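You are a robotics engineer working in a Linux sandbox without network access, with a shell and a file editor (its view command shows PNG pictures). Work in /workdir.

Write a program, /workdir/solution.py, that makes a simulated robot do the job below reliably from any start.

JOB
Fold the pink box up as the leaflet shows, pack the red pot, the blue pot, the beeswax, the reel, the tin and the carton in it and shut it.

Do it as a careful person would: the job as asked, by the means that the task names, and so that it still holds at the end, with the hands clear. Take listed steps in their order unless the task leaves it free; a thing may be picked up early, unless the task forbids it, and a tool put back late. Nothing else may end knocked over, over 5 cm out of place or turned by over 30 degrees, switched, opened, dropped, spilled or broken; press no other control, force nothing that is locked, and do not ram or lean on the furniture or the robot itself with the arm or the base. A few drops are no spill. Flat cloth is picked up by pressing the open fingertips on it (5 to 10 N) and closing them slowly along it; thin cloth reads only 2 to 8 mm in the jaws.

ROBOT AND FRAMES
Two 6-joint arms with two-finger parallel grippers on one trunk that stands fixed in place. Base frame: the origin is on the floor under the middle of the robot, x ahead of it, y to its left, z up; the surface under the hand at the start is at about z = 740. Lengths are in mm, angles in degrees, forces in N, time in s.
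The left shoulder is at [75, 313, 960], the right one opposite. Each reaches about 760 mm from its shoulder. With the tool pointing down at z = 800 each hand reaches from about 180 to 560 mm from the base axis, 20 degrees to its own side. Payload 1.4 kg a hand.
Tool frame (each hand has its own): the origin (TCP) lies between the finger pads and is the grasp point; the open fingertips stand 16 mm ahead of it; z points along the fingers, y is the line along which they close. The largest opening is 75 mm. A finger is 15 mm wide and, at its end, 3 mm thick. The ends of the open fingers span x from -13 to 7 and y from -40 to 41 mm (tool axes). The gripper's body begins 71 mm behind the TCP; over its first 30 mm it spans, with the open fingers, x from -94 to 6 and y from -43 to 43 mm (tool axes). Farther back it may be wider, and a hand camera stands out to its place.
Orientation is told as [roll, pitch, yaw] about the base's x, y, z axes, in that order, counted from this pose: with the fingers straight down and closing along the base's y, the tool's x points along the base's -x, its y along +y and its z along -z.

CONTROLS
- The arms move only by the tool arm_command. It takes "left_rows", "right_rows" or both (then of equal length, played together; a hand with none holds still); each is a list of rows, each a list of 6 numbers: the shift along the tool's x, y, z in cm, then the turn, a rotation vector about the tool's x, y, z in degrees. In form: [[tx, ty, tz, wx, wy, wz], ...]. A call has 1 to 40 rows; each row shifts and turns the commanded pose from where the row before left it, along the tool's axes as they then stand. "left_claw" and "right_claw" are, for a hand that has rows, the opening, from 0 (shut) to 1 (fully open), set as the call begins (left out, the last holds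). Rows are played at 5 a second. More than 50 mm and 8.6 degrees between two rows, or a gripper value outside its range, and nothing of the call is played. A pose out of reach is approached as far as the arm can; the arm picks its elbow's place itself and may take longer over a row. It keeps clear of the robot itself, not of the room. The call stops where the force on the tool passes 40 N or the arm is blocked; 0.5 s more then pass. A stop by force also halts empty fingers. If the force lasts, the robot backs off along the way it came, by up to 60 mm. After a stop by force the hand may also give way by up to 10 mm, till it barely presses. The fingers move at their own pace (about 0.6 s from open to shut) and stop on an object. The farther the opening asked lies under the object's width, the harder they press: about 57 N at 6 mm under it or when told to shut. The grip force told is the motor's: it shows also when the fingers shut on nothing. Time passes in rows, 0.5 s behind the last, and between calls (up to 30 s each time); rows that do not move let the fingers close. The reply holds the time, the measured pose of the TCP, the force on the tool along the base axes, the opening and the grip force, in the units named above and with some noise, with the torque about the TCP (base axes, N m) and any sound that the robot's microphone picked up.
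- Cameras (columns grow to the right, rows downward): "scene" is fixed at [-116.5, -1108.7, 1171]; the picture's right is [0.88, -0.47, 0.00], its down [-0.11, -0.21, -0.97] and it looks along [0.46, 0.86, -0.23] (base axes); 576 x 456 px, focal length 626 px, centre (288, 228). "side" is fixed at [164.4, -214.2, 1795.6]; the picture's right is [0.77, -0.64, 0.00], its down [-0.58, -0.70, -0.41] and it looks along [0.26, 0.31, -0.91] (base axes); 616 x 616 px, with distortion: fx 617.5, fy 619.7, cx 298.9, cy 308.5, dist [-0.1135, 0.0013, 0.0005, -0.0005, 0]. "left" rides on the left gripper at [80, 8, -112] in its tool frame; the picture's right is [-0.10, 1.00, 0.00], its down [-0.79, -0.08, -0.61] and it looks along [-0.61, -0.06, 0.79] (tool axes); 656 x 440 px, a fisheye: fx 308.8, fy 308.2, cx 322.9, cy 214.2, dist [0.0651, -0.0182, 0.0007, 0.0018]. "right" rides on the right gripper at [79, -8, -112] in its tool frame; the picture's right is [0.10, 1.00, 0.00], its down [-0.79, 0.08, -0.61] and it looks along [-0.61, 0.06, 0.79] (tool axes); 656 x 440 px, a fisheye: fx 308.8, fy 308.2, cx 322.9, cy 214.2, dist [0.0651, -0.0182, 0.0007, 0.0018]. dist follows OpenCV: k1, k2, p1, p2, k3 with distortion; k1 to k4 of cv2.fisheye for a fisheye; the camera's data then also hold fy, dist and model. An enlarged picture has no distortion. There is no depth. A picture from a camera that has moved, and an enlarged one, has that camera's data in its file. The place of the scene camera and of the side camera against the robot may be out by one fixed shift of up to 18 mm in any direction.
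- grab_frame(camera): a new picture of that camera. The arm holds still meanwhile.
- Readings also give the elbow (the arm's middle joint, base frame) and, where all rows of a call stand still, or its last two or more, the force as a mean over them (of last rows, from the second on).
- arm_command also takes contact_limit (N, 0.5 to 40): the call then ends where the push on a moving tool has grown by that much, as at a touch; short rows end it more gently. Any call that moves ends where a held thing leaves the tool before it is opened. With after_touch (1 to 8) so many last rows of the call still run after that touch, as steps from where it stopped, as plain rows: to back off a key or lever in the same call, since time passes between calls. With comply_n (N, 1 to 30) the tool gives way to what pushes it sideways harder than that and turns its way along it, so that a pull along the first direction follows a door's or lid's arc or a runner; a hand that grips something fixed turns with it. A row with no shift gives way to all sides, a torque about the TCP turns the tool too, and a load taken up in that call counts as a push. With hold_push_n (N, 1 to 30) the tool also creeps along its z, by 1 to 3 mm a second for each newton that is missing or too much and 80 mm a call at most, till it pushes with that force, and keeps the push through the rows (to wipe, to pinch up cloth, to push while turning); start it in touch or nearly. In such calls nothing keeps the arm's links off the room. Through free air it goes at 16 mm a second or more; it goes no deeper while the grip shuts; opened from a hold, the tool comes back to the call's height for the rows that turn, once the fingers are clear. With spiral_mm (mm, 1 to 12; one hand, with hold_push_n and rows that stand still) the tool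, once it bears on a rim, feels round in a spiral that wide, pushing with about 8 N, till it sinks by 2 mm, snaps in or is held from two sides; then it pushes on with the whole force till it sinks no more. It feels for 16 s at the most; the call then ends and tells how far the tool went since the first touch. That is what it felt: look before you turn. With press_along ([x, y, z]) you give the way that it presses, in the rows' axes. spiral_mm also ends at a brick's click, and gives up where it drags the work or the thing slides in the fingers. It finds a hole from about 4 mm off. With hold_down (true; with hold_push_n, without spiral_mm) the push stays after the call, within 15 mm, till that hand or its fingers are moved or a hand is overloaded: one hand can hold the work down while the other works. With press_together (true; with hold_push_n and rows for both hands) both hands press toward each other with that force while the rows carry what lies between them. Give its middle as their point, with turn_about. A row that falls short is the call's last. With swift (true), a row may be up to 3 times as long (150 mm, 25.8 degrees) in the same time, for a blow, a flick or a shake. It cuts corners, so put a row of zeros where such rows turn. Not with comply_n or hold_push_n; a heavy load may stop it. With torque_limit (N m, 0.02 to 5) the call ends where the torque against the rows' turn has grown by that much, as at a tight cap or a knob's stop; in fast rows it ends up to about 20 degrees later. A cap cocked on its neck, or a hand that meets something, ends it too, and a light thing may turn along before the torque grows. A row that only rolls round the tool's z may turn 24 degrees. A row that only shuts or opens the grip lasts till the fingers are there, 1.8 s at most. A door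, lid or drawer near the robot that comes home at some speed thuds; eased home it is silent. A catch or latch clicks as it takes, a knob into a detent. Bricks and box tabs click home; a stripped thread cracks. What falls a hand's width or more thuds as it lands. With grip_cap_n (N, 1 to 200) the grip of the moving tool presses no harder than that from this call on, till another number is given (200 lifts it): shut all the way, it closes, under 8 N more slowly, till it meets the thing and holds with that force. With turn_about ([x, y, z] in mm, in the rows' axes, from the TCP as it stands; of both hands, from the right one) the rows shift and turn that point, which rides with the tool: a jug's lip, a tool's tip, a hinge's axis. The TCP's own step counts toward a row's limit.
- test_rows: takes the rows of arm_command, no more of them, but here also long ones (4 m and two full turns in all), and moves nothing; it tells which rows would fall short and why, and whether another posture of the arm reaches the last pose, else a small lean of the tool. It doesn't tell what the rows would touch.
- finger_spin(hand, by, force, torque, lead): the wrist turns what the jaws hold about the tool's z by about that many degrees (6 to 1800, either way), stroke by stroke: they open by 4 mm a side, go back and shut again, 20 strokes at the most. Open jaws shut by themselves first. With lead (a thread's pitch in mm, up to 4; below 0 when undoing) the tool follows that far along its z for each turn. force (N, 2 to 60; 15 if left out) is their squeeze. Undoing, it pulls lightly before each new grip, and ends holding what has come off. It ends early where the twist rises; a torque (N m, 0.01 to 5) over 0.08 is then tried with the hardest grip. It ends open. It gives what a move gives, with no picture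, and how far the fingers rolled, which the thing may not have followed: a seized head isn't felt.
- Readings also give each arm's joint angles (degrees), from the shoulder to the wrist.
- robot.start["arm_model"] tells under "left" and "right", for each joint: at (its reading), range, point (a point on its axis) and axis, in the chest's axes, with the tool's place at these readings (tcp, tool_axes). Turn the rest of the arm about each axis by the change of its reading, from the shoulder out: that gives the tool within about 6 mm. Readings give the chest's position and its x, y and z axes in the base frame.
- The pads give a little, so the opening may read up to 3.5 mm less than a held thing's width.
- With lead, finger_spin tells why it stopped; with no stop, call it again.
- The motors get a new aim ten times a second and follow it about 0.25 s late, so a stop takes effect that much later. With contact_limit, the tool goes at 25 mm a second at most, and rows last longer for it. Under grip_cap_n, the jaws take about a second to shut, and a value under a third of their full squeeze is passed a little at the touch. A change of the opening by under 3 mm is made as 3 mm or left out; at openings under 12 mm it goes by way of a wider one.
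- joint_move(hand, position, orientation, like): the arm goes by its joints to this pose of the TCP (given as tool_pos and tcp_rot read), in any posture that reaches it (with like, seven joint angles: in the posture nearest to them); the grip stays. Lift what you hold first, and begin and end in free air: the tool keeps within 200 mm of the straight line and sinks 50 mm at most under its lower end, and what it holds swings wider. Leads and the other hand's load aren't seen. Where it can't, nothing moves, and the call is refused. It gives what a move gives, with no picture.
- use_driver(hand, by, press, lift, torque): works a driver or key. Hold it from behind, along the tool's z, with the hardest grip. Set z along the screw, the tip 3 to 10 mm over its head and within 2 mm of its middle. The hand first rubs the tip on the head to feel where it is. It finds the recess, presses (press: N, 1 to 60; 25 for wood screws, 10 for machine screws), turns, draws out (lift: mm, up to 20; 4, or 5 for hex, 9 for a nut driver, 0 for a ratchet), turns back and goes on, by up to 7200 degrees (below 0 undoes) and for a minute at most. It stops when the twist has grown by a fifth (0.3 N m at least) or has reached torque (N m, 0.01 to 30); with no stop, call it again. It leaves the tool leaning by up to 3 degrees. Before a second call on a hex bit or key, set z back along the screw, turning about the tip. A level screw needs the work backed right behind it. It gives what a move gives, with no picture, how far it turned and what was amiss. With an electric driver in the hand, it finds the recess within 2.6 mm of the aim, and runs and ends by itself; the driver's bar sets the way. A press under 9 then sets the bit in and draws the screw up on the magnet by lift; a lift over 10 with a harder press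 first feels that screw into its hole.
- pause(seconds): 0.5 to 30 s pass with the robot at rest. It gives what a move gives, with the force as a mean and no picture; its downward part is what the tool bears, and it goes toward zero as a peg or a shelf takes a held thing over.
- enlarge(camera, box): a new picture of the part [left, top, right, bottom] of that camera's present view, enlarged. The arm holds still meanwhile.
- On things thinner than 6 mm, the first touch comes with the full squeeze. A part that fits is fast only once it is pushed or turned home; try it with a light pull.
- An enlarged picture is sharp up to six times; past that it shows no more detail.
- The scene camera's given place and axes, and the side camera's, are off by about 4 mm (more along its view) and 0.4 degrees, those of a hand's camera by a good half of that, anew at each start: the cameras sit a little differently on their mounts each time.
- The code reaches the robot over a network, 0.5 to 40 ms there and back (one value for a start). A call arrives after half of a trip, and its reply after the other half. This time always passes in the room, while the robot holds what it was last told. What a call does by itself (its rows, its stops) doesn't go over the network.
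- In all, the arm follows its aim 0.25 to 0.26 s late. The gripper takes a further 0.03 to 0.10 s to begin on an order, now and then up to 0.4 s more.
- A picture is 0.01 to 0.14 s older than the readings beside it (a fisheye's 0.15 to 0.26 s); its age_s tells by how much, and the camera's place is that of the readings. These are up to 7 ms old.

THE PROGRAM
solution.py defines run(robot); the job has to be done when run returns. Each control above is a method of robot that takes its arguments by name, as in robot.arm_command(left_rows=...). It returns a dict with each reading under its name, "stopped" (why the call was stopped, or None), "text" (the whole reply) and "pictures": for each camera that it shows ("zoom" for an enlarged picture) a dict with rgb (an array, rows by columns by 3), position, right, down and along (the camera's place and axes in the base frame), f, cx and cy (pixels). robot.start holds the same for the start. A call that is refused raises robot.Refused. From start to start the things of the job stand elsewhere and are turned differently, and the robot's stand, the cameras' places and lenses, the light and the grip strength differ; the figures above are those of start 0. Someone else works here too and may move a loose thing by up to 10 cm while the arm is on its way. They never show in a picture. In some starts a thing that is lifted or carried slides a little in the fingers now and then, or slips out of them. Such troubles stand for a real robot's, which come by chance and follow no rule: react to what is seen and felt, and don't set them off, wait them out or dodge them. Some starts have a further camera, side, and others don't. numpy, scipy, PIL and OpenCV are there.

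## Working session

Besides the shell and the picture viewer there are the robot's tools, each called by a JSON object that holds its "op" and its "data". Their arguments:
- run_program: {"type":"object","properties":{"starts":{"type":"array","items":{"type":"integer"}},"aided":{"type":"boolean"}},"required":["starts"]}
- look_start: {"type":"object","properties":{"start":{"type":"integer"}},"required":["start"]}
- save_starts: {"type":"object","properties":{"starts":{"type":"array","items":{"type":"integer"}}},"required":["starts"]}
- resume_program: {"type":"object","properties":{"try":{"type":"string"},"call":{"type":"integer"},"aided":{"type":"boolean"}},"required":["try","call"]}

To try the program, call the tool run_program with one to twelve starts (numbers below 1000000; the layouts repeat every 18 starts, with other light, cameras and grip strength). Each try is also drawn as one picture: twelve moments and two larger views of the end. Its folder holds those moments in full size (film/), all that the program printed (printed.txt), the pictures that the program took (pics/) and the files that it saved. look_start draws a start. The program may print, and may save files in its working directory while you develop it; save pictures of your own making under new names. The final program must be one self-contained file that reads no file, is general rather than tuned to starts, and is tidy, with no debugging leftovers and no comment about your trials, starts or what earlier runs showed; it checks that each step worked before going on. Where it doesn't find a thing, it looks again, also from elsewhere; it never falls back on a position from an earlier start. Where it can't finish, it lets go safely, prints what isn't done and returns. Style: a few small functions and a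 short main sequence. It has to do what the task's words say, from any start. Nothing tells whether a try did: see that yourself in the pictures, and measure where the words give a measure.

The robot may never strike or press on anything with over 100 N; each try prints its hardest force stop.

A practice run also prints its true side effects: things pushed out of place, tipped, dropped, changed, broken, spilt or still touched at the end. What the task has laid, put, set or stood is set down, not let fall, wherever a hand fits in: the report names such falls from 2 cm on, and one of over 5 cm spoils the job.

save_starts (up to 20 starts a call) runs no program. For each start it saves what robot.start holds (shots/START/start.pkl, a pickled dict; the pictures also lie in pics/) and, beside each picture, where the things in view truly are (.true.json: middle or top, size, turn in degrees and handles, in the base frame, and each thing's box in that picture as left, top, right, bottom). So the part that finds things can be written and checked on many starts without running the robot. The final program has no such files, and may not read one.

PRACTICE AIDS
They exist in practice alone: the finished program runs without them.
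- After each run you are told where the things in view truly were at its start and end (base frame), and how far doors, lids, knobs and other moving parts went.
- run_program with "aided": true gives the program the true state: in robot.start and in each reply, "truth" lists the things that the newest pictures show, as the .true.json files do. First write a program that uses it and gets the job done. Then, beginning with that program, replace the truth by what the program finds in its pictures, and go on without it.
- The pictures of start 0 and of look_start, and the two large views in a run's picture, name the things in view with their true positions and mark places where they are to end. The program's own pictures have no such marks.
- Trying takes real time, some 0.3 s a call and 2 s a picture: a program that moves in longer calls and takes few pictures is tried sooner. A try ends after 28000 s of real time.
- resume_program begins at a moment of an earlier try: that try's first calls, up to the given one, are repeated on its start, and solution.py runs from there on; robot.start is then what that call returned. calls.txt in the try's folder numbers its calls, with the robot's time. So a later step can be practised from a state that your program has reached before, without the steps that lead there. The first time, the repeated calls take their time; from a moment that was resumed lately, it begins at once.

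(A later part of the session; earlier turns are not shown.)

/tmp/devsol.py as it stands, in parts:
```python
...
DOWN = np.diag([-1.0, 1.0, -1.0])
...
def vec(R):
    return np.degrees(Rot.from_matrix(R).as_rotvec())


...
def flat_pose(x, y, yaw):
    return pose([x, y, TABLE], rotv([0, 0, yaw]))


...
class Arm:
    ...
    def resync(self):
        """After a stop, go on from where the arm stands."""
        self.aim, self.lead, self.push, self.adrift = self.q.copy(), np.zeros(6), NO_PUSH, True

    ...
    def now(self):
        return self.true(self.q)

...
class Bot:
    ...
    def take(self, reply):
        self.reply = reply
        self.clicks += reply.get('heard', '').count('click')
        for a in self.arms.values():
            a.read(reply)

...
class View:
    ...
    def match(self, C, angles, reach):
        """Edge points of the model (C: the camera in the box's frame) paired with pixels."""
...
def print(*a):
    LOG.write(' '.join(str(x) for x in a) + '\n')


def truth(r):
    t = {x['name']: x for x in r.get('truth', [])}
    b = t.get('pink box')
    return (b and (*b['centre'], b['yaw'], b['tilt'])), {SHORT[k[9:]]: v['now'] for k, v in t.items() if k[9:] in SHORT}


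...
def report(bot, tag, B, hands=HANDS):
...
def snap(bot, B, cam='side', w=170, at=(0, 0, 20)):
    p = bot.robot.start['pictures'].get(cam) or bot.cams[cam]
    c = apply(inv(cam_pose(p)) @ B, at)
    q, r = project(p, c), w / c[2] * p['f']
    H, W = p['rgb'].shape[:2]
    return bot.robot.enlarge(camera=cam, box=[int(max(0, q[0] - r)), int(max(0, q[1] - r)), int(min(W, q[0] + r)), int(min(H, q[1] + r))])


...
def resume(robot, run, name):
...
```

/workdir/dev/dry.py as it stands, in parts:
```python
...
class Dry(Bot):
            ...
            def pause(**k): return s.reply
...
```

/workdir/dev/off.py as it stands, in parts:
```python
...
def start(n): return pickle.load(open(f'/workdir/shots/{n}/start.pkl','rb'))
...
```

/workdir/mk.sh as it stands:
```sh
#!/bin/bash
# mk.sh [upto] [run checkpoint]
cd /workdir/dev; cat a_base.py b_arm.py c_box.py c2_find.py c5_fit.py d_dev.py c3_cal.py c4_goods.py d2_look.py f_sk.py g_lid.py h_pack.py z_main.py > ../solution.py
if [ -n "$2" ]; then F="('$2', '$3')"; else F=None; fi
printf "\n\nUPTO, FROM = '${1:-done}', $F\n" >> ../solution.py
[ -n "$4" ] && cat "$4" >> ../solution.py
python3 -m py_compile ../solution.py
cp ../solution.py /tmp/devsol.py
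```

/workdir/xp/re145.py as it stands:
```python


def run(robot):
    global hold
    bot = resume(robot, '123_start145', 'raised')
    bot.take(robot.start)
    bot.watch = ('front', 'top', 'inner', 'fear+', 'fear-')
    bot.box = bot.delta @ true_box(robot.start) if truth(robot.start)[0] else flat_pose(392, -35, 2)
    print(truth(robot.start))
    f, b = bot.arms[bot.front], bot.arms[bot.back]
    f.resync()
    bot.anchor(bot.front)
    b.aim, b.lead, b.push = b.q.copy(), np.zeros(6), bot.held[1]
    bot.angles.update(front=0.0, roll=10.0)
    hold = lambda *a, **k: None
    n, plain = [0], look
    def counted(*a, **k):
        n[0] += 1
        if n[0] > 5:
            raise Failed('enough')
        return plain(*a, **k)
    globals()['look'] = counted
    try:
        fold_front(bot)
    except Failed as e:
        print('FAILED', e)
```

{"op": "resume_program", "data": {"try": "122_start145", "call": 319, "aided": true}}

```text
start 145: the program ran to its end; ended at 689 s after 39 calls; force stops 0; side effects: none; picture: runs/124_start145/film.png
truly, at the start (base frame, mm): pink box middle [385.0, -34.0, 741.0], turned -15.0 degrees; red pot middle [639.0, 81.0, 751.0], turned -147.0 degrees; pink box inside top [386.0, -32.0, 743.0], turned -15.0 degrees; blue pot middle [632.0, -15.0, 751.0], turned 95.0 degrees; beeswax middle [605.0, -109.0, 749.0], turned 114.0 degrees; reel middle [597.0, 172.0, 750.0], turned -11.0 degrees; tin middle [530.0, -170.0, 749.0], turned 162.0 degrees; carton middle [640.0, -225.0, 750.0], turned 173.0 degrees; pink box left back ear middle [316.0, 94.0, 741.0], turned to 0.0 degrees (shut 90.0, open 0.0); pink box left lid wing middle [352.0, 192.0, 741.0], turned to 0.0 degrees (shut 90.0, open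 0.0); pink box back wall middle [413.0, 68.0, 741.0], turned to -0.0 degrees (shut 90.0, open 0.0); pink box left side middle [288.0, -8.0, 741.0], turned to -0.0 degrees (shut 90.0, open 0.0); pink box left front ear middle [260.0, -111.0, 741.0], turned to -0.0 degrees (shut 90.0, open 0.0); pink box wall top middle [351.0, -162.0, 741.0], turned to -0.0 degrees (shut 90.0, open 0.0); pink box inner wall middle [344.0, -188.0, 741.0], turned to 0.0 degrees (shut 90.0, open 0.0); pink box front wall middle [358.0, -136.0, 741.0], turned to -0.0 degrees (shut 90.0, open 0.0)
truly, at the end (base frame, mm): pink box middle [375.0, -39.0, 741.0], turned -4.0 degrees; red pot middle [639.0, 81.0, 751.0], turned -147.0 degrees; pink box inside top [375.0, -37.0, 743.0], turned -4.0 degrees; blue pot middle [632.0, -15.0, 751.0], turned 95.0 degrees; beeswax middle [605.0, -109.0, 749.0], turned 114.0 degrees; reel middle [597.0, 172.0, 750.0], turned -11.0 degrees; tin middle [516.0, -213.0, 749.0], turned 158.0 degrees; carton middle [640.0, -225.0, 750.0], turned 173.0 degrees; pink box lid flap middle [395.0, 263.0, 742.0], turned to 0.2 degrees (shut 90.0, open 0.0); pink box left lid wing middle [298.0, 176.0, 742.0], turned to 0.2 degrees (shut 90.0, open 0.0); teal peg bar middle [436.0, -578.0, 753.0], turned -87.0 degrees; pink box wall top middle [370.0, -117.0, 790.0], turned to 90.4 degrees (shut 90.0, open 0.0); pink box lid middle [388.0, 167.0, 742.0], turned to -0.4 degrees (shut 90.0, open 0.0); pink box left front ear middle [322.0, -114.0, 766.0], turned to 89.6 degrees (shut 90.0, open 0.0); purple t-shirt middle [447.0, 619.0, 765.0], its own corners (two of the hem, then the upper outer ends) [[380.0, 617.0, 742.0], [446.0, 594.0, 767.0], [424.0, 699.0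, 741.0], [426.0, 541.0, 741.0]], the middle of its top edge [517.0, 691.0, 741.0], 20% lying open; pink box front wall middle [369.0, -120.0, 766.0], turned to 89.4 degrees (shut 90.0, open 0.0)
truly, parts that move: pink box left back ear turns from 90 (shut) to 0 (open) degrees: 0 at the start, -74 to 172.1 on the way, 91.7 at the end; pink box left lid wing turns from 90 (shut) to 0 (open) degrees: 0 at the start, 0 to 0.3 on the way, 0.2 at the end; pink box back wall turns from 90 (shut) to 0 (open) degrees: -0 at the start, -0.8 to 1.4 on the way, 0.3 at the end; pink box left side turns from 90 (shut) to 0 (open) degrees: -0 at the start, -0 to 160.3 on the way, 89.7 at the end; pink box left front ear turns from 90 (shut) to 0 (open) degrees: -0 at the start, -74 to 172.1 on the way, 89.6 at the end; pink box wall top turns from 90 (shut) to 0 (open) degrees: -0 at the start, -3 to 94.3 on the way, 90.4 at the end; pink box inner wall turns from 90 (shut) to 0 (open) degrees: 0 at the start, 0 to 111.4 on the way, 88.7 at the end; pink box front wall turns from 90 (shut) to 0 (open) degrees: -0 at the start, -0.3 to 90.6 on the way, 89.4 at the end
```

```bash
cd /workdir; cut -c1-190 runs/124_start145/log.txt
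```

```text
((374.0, -38.0, 741.0, -4.0, 0), {'bear-': 91.8, 'back': 0.2, 'side-': 86.8, 'bear+': 91.2, 'fear-': 92.0, 'side+': 86.8, 'fear+': 91.9, 'inner': 17.2})
   look 1 t=609 wrong=0.016 (377,-42,-4) (374,-38,741,-4,0) front=0.9/nan roll=14.2/nan
edge r (3,-156,30) d(3,-9,0) e(-17,1,-8) F(-1,7,-5) o74.5 g0 | [374, -39, 741, -4] bear+=91.2 fear+=91.9 front=-0.0 inner=17.1 top=-0.1
front r (-4,-140,56) d(-4,2,2) e(5,8,-2) F(-1,0,3) o74.8 g0 | [374, -39, 741, -4] fear-=92.0 front=8.8 inner=22.0 top=3.8
front r (-0,-124,61) d(-0,-6,-2) e(-9,4,-4) F(-3,4,2) o75.1 g0 | [374, -39, 741, -4] fear-=92.0 front=14.7 inner=28.9 top=7.9
front r (0,-97,60) d(0,-10,-3) e(-23,1,-6) F(2,4,1) o75.1 g1 | [374, -38, 741, -4] fear+=91.9 fear-=92.0 front=36.9 inner=18.6 top=3.7
front r (1,-60,83) d(1,5,17) e(13,3,-0) F(2,2,-2) o74.8 g0 | [374, -38, 741, -4] fear+=91.9 front=85.0 inner=18.1 top=1.8
front rest r (-1,-179,86) d(-1,1,-1) e(0,3,1) F(3,-2,-0) o74.8 g0 | [375, -38, 741, -4] front=39.8 inner=18.1 top=1.4
   look 2 t=628 wrong=0.019 (376,-42,-4) (375,-38,741,-4,0) front=39.5/40 roll=19.1/20
CHECKPOINT raised 333 t=628
up r (-2,-79,51) d(-2,-2,-3) e(0,6,-1) F(-0,1,-6) o55.1 g1 | [375, -38, 741, -4] fear+=91.9 fear-=92.0 front=90.6 inner=40.2 top=13.7
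roll 90 w=55 r (-2,-71,36) d(-2,-4,-4) e(-1,8,-4) F(-0,1,-7) o55.1 g2 | [375, -38, 741, -4] fear+=91.9 fear-=92.0 front=90.6 inner=53.7 top=33.0
roll 105 w=49 r (-2,-72,31) d(-2,-5,-4) e(-6,7,-1) F(2,0,-3) o49.3 g1 | [375, -39, 741, -4] fear+=91.9 fear-=92.0 front=90.6 inner=57.1 top=49.9
roll 120 w=42 r (-2,-72,27) d(-2,-6,-3) e(-9,3,-0) F(2,-0,-3) o42.6 g1 | [375, -39, 741, -4] fear+=92.4 fear-=92.6 front=90.2 inner=58.0 top=67.8
roll 135 w=35 r (-2,-73,16) d(-2,-5,-8) e(-8,4,-2) F(2,-0,-3) o34.8 g0 | [375, -39, 741, -4] fear+=89.5 fear-=89.5 front=87.9 inner=57.4 side-=89.3 top=89.2
roll 150 w=27 r (-2,-72,12) d(-2,-1,-8) e(-4,6,-1) F(-1,-2,-2) o27.0 g1 | [375, -39, 741, -4] fear+=89.5 fear-=89.5 front=88.6 inner=61.9 top=94.3
low r (-2,-72,12) d(-2,1,-4) e(6,8,-0) F(3,2,-2) o23.2 g11 | [375, -39, 741, -4] fear+=89.5 fear-=89.5 front=88.7 inner=66.7 top=93.5
squeeze r (-2,-79,27) d(-2,-1,-3) e(1,2,2) F(-1,-1,4) o8.4 g50 | [375, -38, 741, -4] fear+=89.6 fear-=89.6 front=90.0 inner=111.4 top=68.6
eased r (-2,-79,27) d(-2,-2,-3) e(1,3,2) F(0,0,5) o9.3 g6 | [375, -38, 741, -4] fear+=89.6 fear-=89.6 front=90.0 inner=111.2 top=68.6
stroke r (-0,-80,2) d(-0,-1,-10) e(-2,-1,3) F(-2,-1,-17) o9.3 g7 | [375, -38, 741, -4] fear+=89.7 fear-=89.6 front=89.6 inner=97.1 top=83.3 heard: click, click
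open r (-1,-75,10) d(-1,-1,-4) e(-4,3,0) F(2,2,-0) o30.2 g0 | [375, -39, 741, -4] fear+=89.6 fear-=89.6 front=89.4 inner=96.6 top=82.5
seated r (-3,-77,48) d(-3,-2,0) e(-5,5,2) F(1,0,-28) o60.3 g0 | [375, -39, 741, -4] fear+=89.6 fear-=89.6 front=89.5 inner=88.9 top=90.3
   look 3 t=677 wrong=0.028 (377,-43,-5) (375,-39,741,-4,0) front=88.8/89 roll=184.0/179
```

{"op": "resume_program", "data": {"try": "122_start145", "call": 363, "aided": true}}

```text
start 145: the program ran to its end; ended at 1056 s after 176 calls; force stops 3, the hardest at 40 N; side effects: kit box is still touched; kit box right back ear is still touched; picture: runs/125_start145/film.png
truly, at the start (base frame, mm): pink box middle [385.0, -34.0, 741.0], turned -15.0 degrees; red pot middle [639.0, 81.0, 751.0], turned -147.0 degrees; pink box inside top [386.0, -32.0, 743.0], turned -15.0 degrees; blue pot middle [632.0, -15.0, 751.0], turned 95.0 degrees; beeswax middle [605.0, -109.0, 749.0], turned 114.0 degrees; reel middle [597.0, 172.0, 750.0], turned -11.0 degrees; tin middle [530.0, -170.0, 749.0], turned 162.0 degrees; carton middle [640.0, -225.0, 750.0], turned 173.0 degrees; pink box left back ear middle [316.0, 94.0, 741.0], turned to 0.0 degrees (shut 90.0, open 0.0); pink box left lid wing middle [352.0, 192.0, 741.0], turned to 0.0 degrees (shut 90.0, open 0.0); pink box back wall middle [413.0, 68.0, 741.0], turned to -0.0 degrees (shut 90.0, open 0.0); pink box left side middle [288.0, -8.0, 741.0], turned to -0.0 degrees (shut 90.0, open 0.0); pink box left front ear middle [260.0, -111.0, 741.0], turned to -0.0 degrees (shut 90.0, open 0.0); pink box wall top middle [351.0, -162.0, 741.0], turned to -0.0 degrees (shut 90.0, open 0.0); pink box inner wall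 middle [344.0, -188.0, 741.0], turned to 0.0 degrees (shut 90.0, open 0.0); pink box front wall middle [358.0, -136.0, 741.0], turned to -0.0 degrees (shut 90.0, open 0.0)
truly, at the end (base frame, mm): pink box middle [384.0, -25.0, 741.0], turned 0.0 degrees; red pot middle [639.0, 81.0, 751.0], turned -147.0 degrees; pink box inside top [384.0, -23.0, 743.0], turned 0.0 degrees; blue pot middle [632.0, -15.0, 751.0], turned 95.0 degrees; beeswax middle [605.0, -109.0, 749.0], turned 114.0 degrees; reel middle [597.0, 172.0, 750.0], turned -11.0 degrees; tin middle [516.0, -213.0, 749.0], turned 158.0 degrees; carton middle [640.0, -225.0, 750.0], turned 173.0 degrees; pink box inner wall middle [383.0, -113.0, 793.0], turned to 78.4 degrees (shut 90.0, open 0.0); pink box left back ear middle [335.0, 53.0, 765.0], turned to 91.0 degrees (shut 90.0, open 0.0); pink box wall top middle [383.0, -136.0, 783.0], turned to 32.9 degrees (shut 90.0, open 0.0); pink box left side middle [307.0, -24.0, 766.0], turned to 89.9 degrees (shut 90.0, open 0.0); pink box front wall middle [383.0, -121.0, 761.0], turned to 52.6 degrees (shut 90.0, open 0.0); pink box back wall middle [385.0, 81.0, 742.0], turned to 0.7 degrees (shut 90.0, open 0.0); pink box left front ear middle [336.0, -103.0, 766.0], turned to 89.2 degrees (shut 90.0, open 0.0); pink box right front ear middle [430.0, -104.0, 765.0], turned to 89.4 degrees (shut 90.0, open 0.0)
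truly, parts that move: pink box left back ear turns from 90 (shut) to 0 (open) degrees: 0 at the start, 0 to 91.8 on the way, 91 at the end; pink box left lid wing turns from 90 (shut) to 0 (open) degrees: 0 at the start, 0 to 0 on the way, 0 at the end; pink box back wall turns from 90 (shut) to 0 (open) degrees: -0 at the start, -0 to 15.5 on the way, 0.7 at the end; pink box left side turns from 90 (shut) to 0 (open) degrees: -0 at the start, -0 to 92.2 on the way, 89.9 at the end; pink box left front ear turns from 90 (shut) to 0 (open) degrees: -0 at the start, -0 to 153.1 on the way, 89.2 at the end; pink box wall top turns from 90 (shut) to 0 (open) degrees: -0 at the start, -7.1 to 60.5 on the way, 32.9 at the end; pink box inner wall turns from 90 (shut) to 0 (open) degrees: 0 at the start, 0 to 136.6 on the way, 78.4 at the end; pink box front wall turns from 90 (shut) to 0 (open) degrees: -0 at the start, -0 to 91.1 on the way, 52.6 at the end
```

```bash
cd /workdir; cut -c1-190 runs/125_start145/log.txt | head -60
```

```text
((375.0, -38.0, 741.0, -4.0, 0), {'bear-': 91.7, 'inner': 73.5, 'back': 0.4, 'top': 34.3, 'side-': 88.8, 'bear+': 88.6, 'front': 52.3, 'fear-': 89.3})
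   look 1 t=696 wrong=0.020 (377,-41,-4) (375,-38,741,-4,0) front=50.4/52 roll=101.7/108
CHECKPOINT raised 323 t=696
roll 105 w=49 r (-2,-75,30) d(-2,-8,-5) e(-19,5,-5) F(2,1,-3) o49.6 g1 | [375, -38, 741, -4] fear+=99.8 fear-=99.1 front=69.7 inner=84.2 side-=91.9 top=37.7
   stop: stopped in row 4 (right hand): the held thing left the tool; the comma []
roll 120 w=42 r (-2,-76,32) d(1,-5,-4) e(-20,-4,-2) F(-0,-0,0) o45.5 g18 | [375, -35, 741, -4] fear+=92.1 fear-=92.2 front=57.1 inner=101.9 side-=89.8 top=5.5
roll 135 w=35 r (-2,-80,24) d(-2,-13,-0) e(-20,7,-6) F(2,3,-9) o44.7 g46 | [375, -35, 741, -4] fear+=130.9 fear-=130.0 front=55.8 inner=108.2 top=13.8
roll 150 w=27 r (-2,-75,25) d(-2,-5,5) e(20,20,-0) F(5,8,-9) o44.7 g47 | [375, -35, 742, -4] fear+=153.4 fear-=152.1 front=66.1 inner=106.5 side-=92.1 top=11.8
low r (-2,-74,26) d(-2,-2,10) e(27,19,2) F(3,8,-8) o44.7 g47 | [376, -35, 742, -4] fear+=154.3 fear-=152.9 front=67.3 inner=105.9 top=11.7
squeeze r (-2,-74,28) d(-2,3,-2) e(20,13,3) F(-4,-0,3) o44.7 g48 | [376, -35, 742, -4] fear+=154.5 fear-=153.1 front=67.9 inner=105.6 top=11.7
eased r (-1,-76,28) d(-1,2,-2) e(1,3,2) F(-2,-2,3) o45.8 g8 | [376, -35, 741, -4] fear+=128.8 fear-=92.2 front=67.8 inner=98.4 side-=89.8 top=18.8
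stroke r (-0,-79,23) d(-0,-1,11) e(-6,-1,4) F(3,1,-26) o46.1 g8 | [376, -35, 741, -4] fear+=125.8 fear-=92.2 front=64.6 inner=97.5 top=22.5
squeeze r (-1,-78,26) d(-1,-0,-4) e(-5,-1,7) F(-1,0,4) o45.5 g46 | [376, -35, 741, -4] fear+=125.8 fear-=92.2 front=65.2 inner=100.2 top=19.4
eased r (-1,-77,26) d(-1,0,-4) e(-8,-2,6) F(1,0,4) o45.8 g8 | [376, -35, 741, -4] fear+=92.9 fear-=92.2 front=66.2 inner=97.9 top=20.9
stroke r (-2,-80,18) d(-2,-1,6) e(-7,1,6) F(3,0,-29) o45.8 g8 | [376, -35, 741, -4] fear+=94.2 fear-=95.5 front=65.7 inner=100.9 top=20.5
squeeze r (-2,-76,23) d(-2,1,-7) e(-3,-0,9) F(1,0,6) o44.7 g46 | [376, -35, 741, -4] fear+=95.9 fear-=95.0 front=68.0 inner=104.4 top=16.6
eased r (-2,-76,23) d(-2,1,-7) e(-3,-0,6) F(0,-1,5) o45.5 g6 | [376, -35, 741, -4] fear+=95.8 fear-=93.7 front=67.8 inner=101.3 top=19.7
stroke r (-1,-76,19) d(-1,2,7) e(-2,-1,5) F(3,-0,-23) o45.5 g5 | [376, -35, 741, -4] fear+=96.8 fear-=94.9 front=68.5 inner=102.4 top=19.1
squeeze r (-6,-76,18) d(-6,1,-12) e(-3,9,13) F(3,-0,1) o44.1 g44 | [376, -35, 742, -4] fear+=95.7 fear-=92.4 front=69.7 inner=106.1 top=15.2
eased r (-5,-76,20) d(-6,2,-10) e(-4,11,11) F(2,-1,6) o44.7 g12 | [376, -35, 743, -4] fear+=95.2 fear-=92.2 front=69.4 inner=104.8 top=16.4
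stroke r (-12,-74,2) d(-12,4,-10) e(2,19,18) F(5,-2,-27) o44.4 g12 | [376, -35, 741, -4] fear+=97.6 fear-=95.3 front=72.6 inner=109.7 top=12.3
open r (-12,-73,4) d(-12,1,-10) e(3,22,15) F(5,2,2) o43.8 g47 | [376, -35, 741, -4] fear+=94.5 fear-=92.7 front=73.1 inner=110.1 top=11.4
   stop: stopped in row 2 (left hand): the force on the tool passed its limit a []
   look 2 t=767 wrong=0.023 (382,-36,-3) (378,-31,741,-3,0) front=50.4/52 roll=86.9/91
CHECKPOINT raised 359 t=767
roll 90 w=55 r (-3,-77,28) d(-3,-10,-12) e(-28,6,-5) F(1,1,-0) o54.8 g0 | [378, -31, 741, -3] fear+=95.7 fear-=91.6 front=67.3 inner=90.9 top=30.4
roll 105 w=49 r (-2,-75,31) d(-2,-9,-4) e(-14,6,-5) F(1,1,-3) o49.0 g1 | [378, -31, 741, -3] fear+=97.8 fear-=94.5 front=69.7 inner=91.8 top=30.2
   stop: stopped in row 4 (right hand): the held thing left the tool; the comma []
roll 120 w=42 r (-2,-71,36) d(0,-0,0) e(-0,-1,-1) F(-1,0,0) o42.3 g1 | [378, -31, 741, -3] fear+=97.5 fear-=94.1 front=71.6 inner=93.0 top=29.5
roll 135 w=35 r (-2,-71,37) d(-2,-4,12) e(11,13,-2) F(2,4,-14) o37.4 g14 | [378, -31, 741, -3] fear+=97.6 fear-=94.3 front=76.1 inner=113.6 top=8.6
roll 150 w=27 r (-2,-67,35) d(-2,3,15) e(21,14,-0) F(4,4,-14) o32.2 g26 | [378, -31, 741, -3] fear+=97.7 fear-=92.2 front=86.6 inner=128.3 top=-3.1
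low r (-2,-68,35) d(-2,4,19) e(13,12,1) F(3,2,-12) o24.9 g26 | [378, -31, 741, -3] fear+=97.3 fear-=94.4 front=90.7 inner=130.7 top=1.5
squeeze r (-1,-76,36) d(-1,2,6) e(7,2,-1) F(-2,-1,0) o13.0 g32 | [378, -31, 741, -3] fear+=90.2 fear-=90.0 front=90.6 inner=136.6 top=21.1
eased r (-1,-77,36) d(-1,1,6) e(5,2,-1) F(1,-0,0) o11.6 g18 | [378, -31, 741, -3] fear+=90.2 fear-=90.0 front=90.6 inner=131.9 top=31.2
   stop: stopped in row 13 (right hand): the force on the tool passed its limit []
stroke r (-1,-77,4) d(0,0,-0) e(-0,-1,-0) F(-0,0,-1) o11.0 g4 | [378, -31, 741, -3] fear+=90.0 fear-=90.0 front=90.6 inner=121.9 top=54.6
squeeze r (1,-78,26) d(1,-0,-4) e(-6,-1,-3) F(-0,-0,5) o8.4 g42 | [378, -31, 741, -3] fear+=90.0 fear-=90.0 front=90.7 inner=124.0 top=54.5
eased r (1,-77,26) d(1,0,-4) e(-5,-2,-3) F(-1,-1,5) o9.6 g7 | [378, -31, 741, -3] fear+=90.0 fear-=90.0 front=90.5 inner=121.6 top=55.1
stroke r (1,-79,2) d(1,-1,-10) e(-4,-3,-1) F(-0,-1,-20) o9.6 g6 | [378, -31, 741, -3] fear+=90.0 fear-=90.0 front=90.5 inner=120.4 top=58.3
squeeze r (1,-78,29) d(1,-1,-1) e(-5,-4,-2) F(0,0,-0) o8.1 g46 | [378, -31, 741, -3] fear+=90.0 fear-=90.0 front=90.7 inner=123.7 top=54.9
eased r (1,-77,29) d(1,1,-1) e(-4,-4,-2) F(-0,-1,-0) o9.6 g6 | [378, -31, 741, -3] fear+=90.0 fear-=90.0 front=90.5 inner=121.1 top=55.7
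stroke r (2,-79,2) d(2,-0,-10) e(-2,-5,-0) F(-2,-2,-15) o9.3 g5 | [378, -31, 741, -3] fear+=90.0 fear-=90.0 front=90.6 inner=120.5 top=58.5
squeeze r (0,-78,25) d(0,-0,-5) e(-6,-4,-4) F(1,0,0) o8.1 g50 | [378, -31, 741, -3] fear+=90.0 fear-=90.0 front=90.7 inner=123.3 top=55.8
eased r (0,-78,25) d(0,-0,-5) e(-6,-4,-3) F(1,0,0) o9.0 g12 | [378, -31, 741, -3] fear+=90.0 fear-=90.0 front=90.6 inner=121.2 top=57.2
stroke r (-1,-80,1) d(-1,-2,-11) e(-6,-2,-0) F(-0,-1,-27) o9.0 g12 | [378, -31, 741, -3] fear+=90.0 fear-=90.0 front=90.5 inner=119.3 top=60.1
open r (0,-73,9) d(0,1,-5) e(-2,-1,-0) F(3,1,-1) o29.9 g0 | [378, -31, 741, -3] fear+=89.5 fear-=89.5 front=88.4 inner=111.9 top=45.5
   look 3 t=839 wrong=0.018 (381,-35,-3) (379,-30,741,-3,0) front=53.8/52 roll=104.9/112
CHECKPOINT raised 395 t=839
roll 105 w=49 r (-3,-75,32) d(-3,-9,-3) e(-18,6,-5) F(2,1,-3) o49.0 g1 | [379, -30, 741, -3] fear+=102.4 fear-=99.3 front=66.9 inner=86.5 top=35.1
   stop: stopped in row 4 (right hand): the held thing left the tool; the comma []
roll 120 w=42 r (-3,-73,38) d(0,-0,-0) e(-1,-1,0) F(0,1,-2) o42.3 g2 | [378, -30, 741, -3] fear+=102.5 fear-=94.7 front=68.2 inner=90.0 top=31.5
roll 135 w=35 r (-3,-74,39) d(-3,-6,15) e(12,17,-0) F(1,6,-15) o38.3 g15 | [378, -30, 741, -3] fear+=102.6 fear-=92.9 front=72.9 inner=114.0 top=5.9
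roll 150 w=27 r (-3,-68,39) d(-3,2,19) e(46,29,-2) F(2,8,-16) o37.7 g46 | [379, -30, 741, -3] fear+=103.1 fear-=92.2 front=81.5 inner=120.7 top=-1.7
low r (-3,-67,39) d(-3,5,23) e(42,25,-0) F(0,7,-16) o37.1 g43 | [379, -30, 741, -3] fear+=103.3 fear-=92.2 front=84.0 inner=120.8 top=-1.6
squeeze r (-2,-68,40) d(-2,9,10) e(32,9,5) F(-1,0,-2) o25.5 g50 | [379, -30, 741, -3] fear+=101.7 fear-=98.1 front=90.9 inner=129.0 top=-5.7
eased r (-1,-69,41) d(-1,8,11) e(23,5,3) F(-1,-1,-3) o27.0 g7 | [379, -30, 741, -3] fear+=101.5 fear-=92.2 front=89.8 inner=118.1 top=6.7
stroke r (-4,-71,31) d(-4,8,19) e(20,13,1) F(2,0,-29) o26.7 g7 | [379, -30, 741, -3] fear+=101.0 fear-=97.9 front=90.9 inner=111.1 top=18.6
   stop: stopped in row 1 (right hand): the held thing left the tool; the comma []
squeeze r (-1,-77,35) d(-1,1,5) e(1,3,-1) F(-1,-1,-6) o10.7 g47 | [379, -30, 741, -3] fear+=90.0 fear-=90.0 front=90.7 inner=131.5 top=34.6
eased r (-1,-77,35) d(-1,1,5) e(1,3,-1) F(-0,-1,-5) o11.3 g10 | [379, -30, 741, -3] fear+=90.0 fear-=90.0 front=90.6 inner=128.9 top=37.1
```

```bash
cd /workdir; sed -i 's/if n\[0\] > 5/if n[0] > 2/' xp/re145.py; ./mk.sh done 123_start145 raised /workdir/xp/re145.py
```

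```text
(no output)
```

{"op": "resume_program", "data": {"try": "122_start145", "call": 329, "aided": true}}

```text
start 145: the program ran to its end; ended at 694 s after 32 calls; force stops 0; side effects: none; picture: runs/126_start145/film.png
truly, at the start (base frame, mm): pink box middle [385.0, -34.0, 741.0], turned -15.0 degrees; red pot middle [639.0, 81.0, 751.0], turned -147.0 degrees; pink box inside top [386.0, -32.0, 743.0], turned -15.0 degrees; blue pot middle [632.0, -15.0, 751.0], turned 95.0 degrees; beeswax middle [605.0, -109.0, 749.0], turned 114.0 degrees; reel middle [597.0, 172.0, 750.0], turned -11.0 degrees; tin middle [530.0, -170.0, 749.0], turned 162.0 degrees; carton middle [640.0, -225.0, 750.0], turned 173.0 degrees; pink box left back ear middle [316.0, 94.0, 741.0], turned to 0.0 degrees (shut 90.0, open 0.0); pink box left lid wing middle [352.0, 192.0, 741.0], turned to 0.0 degrees (shut 90.0, open 0.0); pink box back wall middle [413.0, 68.0, 741.0], turned to -0.0 degrees (shut 90.0, open 0.0); pink box left side middle [288.0, -8.0, 741.0], turned to -0.0 degrees (shut 90.0, open 0.0); pink box left front ear middle [260.0, -111.0, 741.0], turned to -0.0 degrees (shut 90.0, open 0.0); pink box wall top middle [351.0, -162.0, 741.0], turned to -0.0 degrees (shut 90.0, open 0.0); pink box inner wall middle [344.0, -188.0, 741.0], turned to 0.0 degrees (shut 90.0, open 0.0); pink box front wall middle [358.0, -136.0, 741.0], turned to -0.0 degrees (shut 90.0, open 0.0)
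truly, at the end (base frame, mm): pink box middle [375.0, -38.0, 741.0], turned -4.0 degrees; red pot middle [639.0, 81.0, 751.0], turned -147.0 degrees; pink box inside top [375.0, -36.0, 743.0], turned -4.0 degrees; blue pot middle [632.0, -15.0, 751.0], turned 95.0 degrees; beeswax middle [605.0, -109.0, 749.0], turned 114.0 degrees; reel middle [597.0, 172.0, 750.0], turned -11.0 degrees; tin middle [516.0, -213.0, 749.0], turned 158.0 degrees; carton middle [640.0, -225.0, 750.0], turned 173.0 degrees; pink box lid flap middle [395.0, 264.0, 742.0], turned to 0.2 degrees (shut 90.0, open 0.0); pink box left lid wing middle [298.0, 177.0, 742.0], turned to 0.2 degrees (shut 90.0, open 0.0); teal peg bar middle [436.0, -578.0, 753.0], turned -87.0 degrees; pink box lid middle [388.0, 168.0, 742.0], turned to -0.1 degrees (shut 90.0, open 0.0); pink box wall top middle [369.0, -116.0, 790.0], turned to 90.0 degrees (shut 90.0, open 0.0); pink box left front ear middle [322.0, -113.0, 766.0], turned to 89.6 degrees (shut 90.0, open 0.0); purple t-shirt middle [447.0, 619.0, 765.0], its own corners (two of the hem, then the upper outer ends) [[380.0, 617.0, 742.0], [446.0, 594.0, 767.0], [424.0, 699.0, 741.0], [426.0, 541.0, 741.0]], the middle of its top edge [517.0, 691.0, 741.0], 20% lying open; pink box front wall middle [369.0, -119.0, 766.0], turned to 89.4 degrees (shut 90.0, open 0.0)
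truly, parts that move: pink box left back ear turns from 90 (shut) to 0 (open) degrees: 0 at the start, 0 to 91.8 on the way, 91.7 at the end; pink box left lid wing turns from 90 (shut) to 0 (open) degrees: 0 at the start, 0 to 0.2 on the way, 0.2 at the end; pink box back wall turns from 90 (shut) to 0 (open) degrees: -0 at the start, -0 to 0.3 on the way, 0.1 at the end; pink box left side turns from 90 (shut) to 0 (open) degrees: -0 at the start, -0 to 90 on the way, 89.8 at the end; pink box left front ear turns from 90 (shut) to 0 (open) degrees: -0 at the start, -0 to 93.6 on the way, 89.6 at the end; pink box wall top turns from 90 (shut) to 0 (open) degrees: -0 at the start, -0.1 to 97.1 on the way, 90 at the end; pink box inner wall turns from 90 (shut) to 0 (open) degrees: 0 at the start, 0 to 111.2 on the way, 89.2 at the end; pink box front wall turns from 90 (shut) to 0 (open) degrees: -0 at the start, -0 to 90.6 on the way, 89.4 at the end
```

```bash
cd /workdir; cut -c1-190 runs/126_start145/log.txt | head -30 | sed 's/fear+=[0-9.]* fear-=[0-9.]* //'; echo; for r in runs/114_*; do echo -n "${r#runs/} "; awk '/CHECKPOINT bears/,/CHECKPOINT tray/' $r/log.txt | python3 -c "
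import sys,re
st={};o=[]
for l in sys.stdin:
    st.update({k:float(v) for k,v in re.findall(r'(top|inner)=(-?[\d.]+)',l)})
    if re.match('front rest|up|roll \d|low|squeeze|stroke',l): o.append('%s%.0f/%.0f'%(l[0],st.get('top',0),st.get('inner',0))+'*'*l.count('click'))
print(' '.join(o))"; done
```

```text
((375.0, -38.0, 741.0, -4.0, 0), {'bear-': 91.8, 'inner': 17.8, 'back': 0.3, 'side-': 86.8, 'bear+': 91.0, 'top': 1.4, 'front': 35.9, 'fear-': 92.0})
   look 1 t=628 wrong=0.022 (377,-43,-5) (375,-38,741,-4,0) front=35.6/36 roll=18.6/19
CHECKPOINT raised 323 t=628
up r (-2,-80,51) d(-2,-2,-3) e(-1,5,-1) F(-0,2,-5) o55.1 g1 | [375, -38, 741, -4] front=90.6 inner=38.9 top=13.3
roll 90 w=55 r (-2,-71,36) d(-2,-4,-4) e(-1,11,-5) F(-1,1,-6) o55.1 g2 | [375, -38, 741, -4] front=90.6 inner=45.3 top=39.2
roll 105 w=49 r (-1,-71,31) d(-1,-5,-4) e(-5,3,-2) F(0,1,-3) o49.3 g1 | [375, -38, 741, -4] front=90.6 inner=47.4 top=58.8
roll 120 w=42 r (-1,-71,26) d(-1,-5,-4) e(-7,1,1) F(1,0,-3) o42.6 g1 | [375, -38, 741, -4] front=90.6 inner=46.8 top=80.0
roll 135 w=35 r (-1,-71,18) d(-1,-4,-6) e(-2,3,2) F(1,0,-3) o34.8 g0 | [375, -38, 741, -4] front=88.3 inner=46.8 side-=90.0 top=96.6
roll 150 w=27 r (-1,-71,13) d(-1,-1,-7) e(3,5,-2) F(2,-1,-3) o27.0 g1 | [375, -39, 741, -4] front=88.6 inner=57.4 top=97.1
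low r (-1,-71,14) d(-1,2,-2) e(9,7,-0) F(3,3,-3) o22.6 g14 | [375, -39, 741, -4] front=88.7 inner=63.8 top=95.6
   stop: stopped in row 2 (right hand): the held thing left the tool; the comma []
squeeze r (-1,-78,27) d(-1,-1,-3) e(3,5,1) F(1,-0,6) o8.4 g50 | [375, -38, 741, -4] front=90.0 inner=111.2 top=68.8
eased r (-1,-78,27) d(-1,-1,-3) e(2,5,1) F(2,0,6) o9.3 g6 | [375, -38, 741, -4] front=90.0 inner=110.9 top=68.9
stroke r (-0,-79,2) d(-0,-0,-10) e(-1,-1,2) F(-1,-2,-15) o9.3 g6 | [375, -38, 741, -4] front=89.5 inner=96.3 top=84.2 heard: click, click
open r (-3,-78,8) d(-3,-4,-6) e(-6,10,-2) F(2,1,0) o30.2 g0 | [375, -38, 741, -4] front=89.4 inner=95.6 top=83.5
seated r (-4,-78,48) d(-4,-3,0) e(-6,6,1) F(-2,-1,-28) o60.3 g0 | [375, -38, 741, -4] front=89.6 inner=89.2 top=90.0
   look 2 t=682 wrong=0.029 (378,-42,-5) (375,-38,741,-4,0) front=88.4/89 roll=183.9/179
   anchor left 4.3 1.4 True

114_start115 f1/13 u19/32 r50/32 r78/32 r93/32 r97/39 r97/57 l78/87 s69/111 s85/96**
114_start116 f1/11 u22/27 r56/27 r74/27 r97/27 r97/36 r97/54 l97/61 s70/110 s84/96**
114_start117 f1/12 u21/31 r52/31 r74/31 r94/31 r97/39 r97/56 l95/64 s76/104 s76/104 s85/95**
114_start118 f3/12 u19/30 r50/30 r73/30 r96/30 r96/38 r96/56 l96/63 s72/108 s84/97**
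114_start119 f2/13 u19/32 r48/32 r73/32 r92/32 r97/39 r97/55 l81/82 s68/112 s84/96**
114_start120 f3/10 u24/24 r58/24 r78/24 r97/24 r97/38 r97/56 l97/63 s70/110 s84/97**
114_start121 f4/10 u22/25 r56/25 r75/25 r96/25 r96/36 r96/58 l89/74 s68/112 s84/97**
114_start122 f1/12 u17/31 r48/31 r70/31 r93/31 r97/38 r97/54 l83/79 s69/111 s84/96**
114_start123 f2/12 u16/28 r52/28 r70/28 r94/28 r98/37 r98/58 l94/65 s69/111 s69/111 s69/111 s85/96**
114_start124 f2/13 u15/29 r44/29 r68/29 r90/28 r97/37 r97/55 l84/79 s69/111 s83/97**
114_start125 f4/9 f4/9 u30/24 r65/24 r90/24 r97/27 r97/41 r97/58 l89/73 s72/108 s86/95**
114_start126 f3/10 u24/25 r56/25 r80/25 r97/27 r97/40 r97/56 l92/69 s73/107 s85/96**<string>:6: SyntaxWarning: invalid escape sequence '\d'
<string>:6: SyntaxWarning: invalid escape sequence '\d'
<string>:6: SyntaxWarning: invalid escape sequence '\d'
<string>:6: SyntaxWarning: invalid escape sequence '\d'
<string>:6: SyntaxWarning: invalid escape sequence '\d'
<string>:6: SyntaxWarning: invalid escape sequence '\d'
<string>:6: SyntaxWarning: invalid escape sequence '\d'
<string>:6: SyntaxWarning: invalid escape sequence '\d'
<string>:6: SyntaxWarning: invalid escape sequence '\d'
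<string>:6: SyntaxWarning: invalid escape sequence '\d'
<string>:6: SyntaxWarning: invalid escape sequence '\d'
<string>:6: SyntaxWarning: invalid escape sequence '\d'
```

```bash
cd /workdir; cat > xp/probe.py <<'E'


def run(robot):
    bot = resume(robot, '123_start145', 'raised')
    bot.take(robot.start)
    bot.watch = ('front', 'top', 'inner', 'fear+', 'fear-')
    bot.box = bot.delta @ flat_pose(375, -38, -4)
    print(robot.start['stopped'], truth(robot.start))
    bot.take(robot.pause(seconds=0.5))
    for a in bot.arms.values():
        a.resync()
    report(bot, 'now', bot.box)
    print(vec(bot.box[:3, :3].T @ bot.arms['right'].now[:3, :3] @ DOWN), bot.box[:3, :3].T @ bot.arms['right'].now[:3, 1])
    robot.grab_frame(camera='right')
    snap(bot, bot.box, 'scene', 90, (0, -70, 35))
E
./mk.sh done 123_start145 raised /workdir/xp/probe.py
```

```text
(no output)
```

{"op": "resume_program", "data": {"try": "122_start145", "call": 334, "aided": true}}

```text
start 145: the program ran to its end; ended at 638 s after 3 calls; force stops 0; side effects: kit box is still touched; kit box inner is still touched; kit box right back ear is still touched; picture: runs/127_start145/film.png
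truly, at the start (base frame, mm): pink box middle [385.0, -34.0, 741.0], turned -15.0 degrees; red pot middle [639.0, 81.0, 751.0], turned -147.0 degrees; pink box inside top [386.0, -32.0, 743.0], turned -15.0 degrees; blue pot middle [632.0, -15.0, 751.0], turned 95.0 degrees; beeswax middle [605.0, -109.0, 749.0], turned 114.0 degrees; reel middle [597.0, 172.0, 750.0], turned -11.0 degrees; tin middle [530.0, -170.0, 749.0], turned 162.0 degrees; carton middle [640.0, -225.0, 750.0], turned 173.0 degrees; pink box left back ear middle [316.0, 94.0, 741.0], turned to 0.0 degrees (shut 90.0, open 0.0); pink box left lid wing middle [352.0, 192.0, 741.0], turned to 0.0 degrees (shut 90.0, open 0.0); pink box back wall middle [413.0, 68.0, 741.0], turned to -0.0 degrees (shut 90.0, open 0.0); pink box left side middle [288.0, -8.0, 741.0], turned to -0.0 degrees (shut 90.0, open 0.0); pink box left front ear middle [260.0, -111.0, 741.0], turned to -0.0 degrees (shut 90.0, open 0.0); pink box wall top middle [351.0, -162.0, 741.0], turned to -0.0 degrees (shut 90.0, open 0.0); pink box inner wall middle [344.0, -188.0, 741.0], turned to 0.0 degrees (shut 90.0, open 0.0); pink box front wall middle [358.0, -136.0, 741.0], turned to -0.0 degrees (shut 90.0, open 0.0)
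truly, at the end (base frame, mm): pink box middle [375.0, -38.0, 741.0], turned -4.0 degrees; red pot middle [639.0, 81.0, 751.0], turned -147.0 degrees; pink box inside top [375.0, -37.0, 743.0], turned -4.0 degrees; blue pot middle [632.0, -15.0, 751.0], turned 95.0 degrees; beeswax middle [605.0, -109.0, 749.0], turned 114.0 degrees; reel middle [597.0, 172.0, 750.0], turned -11.0 degrees; tin middle [516.0, -213.0, 749.0], turned 158.0 degrees; carton middle [640.0, -225.0, 750.0], turned 173.0 degrees; pink box wall top middle [369.0, -118.0, 793.0], turned to 27.3 degrees (shut 90.0, open 0.0); pink box front wall middle [369.0, -120.0, 766.0], turned to 90.6 degrees (shut 90.0, open 0.0); pink box inner wall middle [371.0, -94.0, 786.0], turned to 85.5 degrees (shut 90.0, open 0.0); pink box left back ear middle [329.0, 42.0, 767.0], turned to 91.8 degrees (shut 90.0, open 0.0); pink box left front ear middle [321.0, -112.0, 767.0], turned to 92.0 degrees (shut 90.0, open 0.0); pink box right front ear middle [418.0, -119.0, 767.0], turned to 91.9 degrees (shut 90.0, open 0.0); pink box back wall middle [382.0, 67.0, 742.0], turned to 0.3 degrees (shut 90.0, open 0.0); pink box left side middle [297.0, -33.0, 766.0], turned to 86.8 degrees (shut 90.0, open 0.0)
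truly, parts that move: pink box left back ear turns from 90 (shut) to 0 (open) degrees: 0 at the start, 0 to 91.8 on the way, 91.8 at the end; pink box left lid wing turns from 90 (shut) to 0 (open) degrees: 0 at the start, 0 to 0 on the way, 0 at the end; pink box back wall turns from 90 (shut) to 0 (open) degrees: -0 at the start, -0 to 0.3 on the way, 0.3 at the end; pink box left side turns from 90 (shut) to 0 (open) degrees: -0 at the start, -0 to 86.8 on the way, 86.8 at the end; pink box left front ear turns from 90 (shut) to 0 (open) degrees: -0 at the start, -0 to 92 on the way, 92 at the end; pink box wall top turns from 90 (shut) to 0 (open) degrees: -0 at the start, -0 to 27.3 on the way, 27.3 at the end; pink box inner wall turns from 90 (shut) to 0 (open) degrees: 0 at the start, 0 to 85.5 on the way, 85.5 at the end; pink box front wall turns from 90 (shut) to 0 (open) degrees: -0 at the start, -0 to 90.6 on the way, 90.6 at the end
```

{"op": "resume_program", "data": {"try": "122_start145", "call": 336, "aided": true}}

```text
start 145: the program ran to its end; ended at 640 s after 3 calls; force stops 0; side effects: kit box is still touched; kit box inner is still touched; kit box right back ear is still touched; picture: runs/128_start145/film.png
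truly, at the start (base frame, mm): pink box middle [385.0, -34.0, 741.0], turned -15.0 degrees; red pot middle [639.0, 81.0, 751.0], turned -147.0 degrees; pink box inside top [386.0, -32.0, 743.0], turned -15.0 degrees; blue pot middle [632.0, -15.0, 751.0], turned 95.0 degrees; beeswax middle [605.0, -109.0, 749.0], turned 114.0 degrees; reel middle [597.0, 172.0, 750.0], turned -11.0 degrees; tin middle [530.0, -170.0, 749.0], turned 162.0 degrees; carton middle [640.0, -225.0, 750.0], turned 173.0 degrees; pink box left back ear middle [316.0, 94.0, 741.0], turned to 0.0 degrees (shut 90.0, open 0.0); pink box left lid wing middle [352.0, 192.0, 741.0], turned to 0.0 degrees (shut 90.0, open 0.0); pink box back wall middle [413.0, 68.0, 741.0], turned to -0.0 degrees (shut 90.0, open 0.0); pink box left side middle [288.0, -8.0, 741.0], turned to -0.0 degrees (shut 90.0, open 0.0); pink box left front ear middle [260.0, -111.0, 741.0], turned to -0.0 degrees (shut 90.0, open 0.0); pink box wall top middle [351.0, -162.0, 741.0], turned to -0.0 degrees (shut 90.0, open 0.0); pink box inner wall middle [344.0, -188.0, 741.0], turned to 0.0 degrees (shut 90.0, open 0.0); pink box front wall middle [358.0, -136.0, 741.0], turned to -0.0 degrees (shut 90.0, open 0.0)
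truly, at the end (base frame, mm): pink box middle [375.0, -38.0, 741.0], turned -4.0 degrees; red pot middle [639.0, 81.0, 751.0], turned -147.0 degrees; pink box inside top [375.0, -37.0, 743.0], turned -4.0 degrees; blue pot middle [632.0, -15.0, 751.0], turned 95.0 degrees; beeswax middle [605.0, -109.0, 749.0], turned 114.0 degrees; reel middle [597.0, 172.0, 750.0], turned -11.0 degrees; tin middle [516.0, -213.0, 749.0], turned 158.0 degrees; carton middle [640.0, -225.0, 750.0], turned 173.0 degrees; pink box front wall middle [369.0, -120.0, 766.0], turned to 89.6 degrees (shut 90.0, open 0.0); pink box inner wall middle [370.0, -105.0, 776.0], turned to 124.9 degrees (shut 90.0, open 0.0); pink box wall top middle [369.0, -119.0, 793.0], turned to 22.8 degrees (shut 90.0, open 0.0); pink box left front ear middle [321.0, -113.0, 767.0], turned to 89.6 degrees (shut 90.0, open 0.0); pink box left back ear middle [329.0, 42.0, 767.0], turned to 91.8 degrees (shut 90.0, open 0.0); pink box right front ear middle [418.0, -120.0, 767.0], turned to 89.6 degrees (shut 90.0, open 0.0); pink box back wall middle [382.0, 67.0, 742.0], turned to 0.3 degrees (shut 90.0, open 0.0); pink box left side middle [297.0, -33.0, 766.0], turned to 87.1 degrees (shut 90.0, open 0.0)
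truly, parts that move: pink box left back ear turns from 90 (shut) to 0 (open) degrees: 0 at the start, 0 to 91.8 on the way, 91.8 at the end; pink box left lid wing turns from 90 (shut) to 0 (open) degrees: 0 at the start, 0 to 0 on the way, 0 at the end; pink box back wall turns from 90 (shut) to 0 (open) degrees: -0 at the start, -0 to 0.3 on the way, 0.3 at the end; pink box left side turns from 90 (shut) to 0 (open) degrees: -0 at the start, -0 to 87.1 on the way, 87.1 at the end; pink box left front ear turns from 90 (shut) to 0 (open) degrees: -0 at the start, -0 to 92 on the way, 89.6 at the end; pink box wall top turns from 90 (shut) to 0 (open) degrees: -0 at the start, -0 to 27.3 on the way, 22.8 at the end; pink box inner wall turns from 90 (shut) to 0 (open) degrees: 0 at the start, 0 to 124.9 on the way, 124.9 at the end; pink box front wall turns from 90 (shut) to 0 (open) degrees: -0 at the start, -0 to 90.6 on the way, 89.6 at the end
```

```bash
cd /workdir; cat runs/127_start145/log.txt runs/128_start145/log.txt | cut -c1-330; ls runs/128_start145/pics
```

```text
None ((375.0, -38.0, 741.0, -4.0, 0), {'top': 27.3, 'front': 90.6, 'inner': 85.5, 'bear-': 91.8, 'fear-': 92.0, 'fear+': 91.9, 'back': 0.3, 'side-': 86.8})
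now l (-18,37,2) d(0,0,0) e(0,0,0) F(1,-1,-23) o0.0 g34 r (-2,-73,30) d(0,0,0) e(0,0,0) F(0,1,-3) o49.3 g1 | [375, -38, 741, -4] fear+=91.9 fear-=92.0 front=90.6 inner=85.5 top=27.3
[36.86  0.04 -0.48] [0.01 0.8  0.6 ]
None ((375.0, -38.0, 741.0, -4.0, 0), {'front': 89.6, 'inner': 124.9, 'top': 22.8, 'fear-': 89.6, 'bear-': 91.8, 'fear+': 89.6, 'back': 0.3, 'side-': 87.1})
now l (-18,37,2) d(0,0,0) e(0,0,0) F(1,-1,-22) o0.0 g34 r (-4,-72,15) d(0,0,0) e(0,0,0) F(2,0,-3) o34.5 g0 | [375, -38, 741, -4] fear+=89.6 fear-=89.6 front=89.6 inner=124.9 top=22.8
[13.43  0.22 -0.51] [0.01 0.97 0.23]
389_right.json
389_right.png
390_zoom.json
390_zoom.png
```

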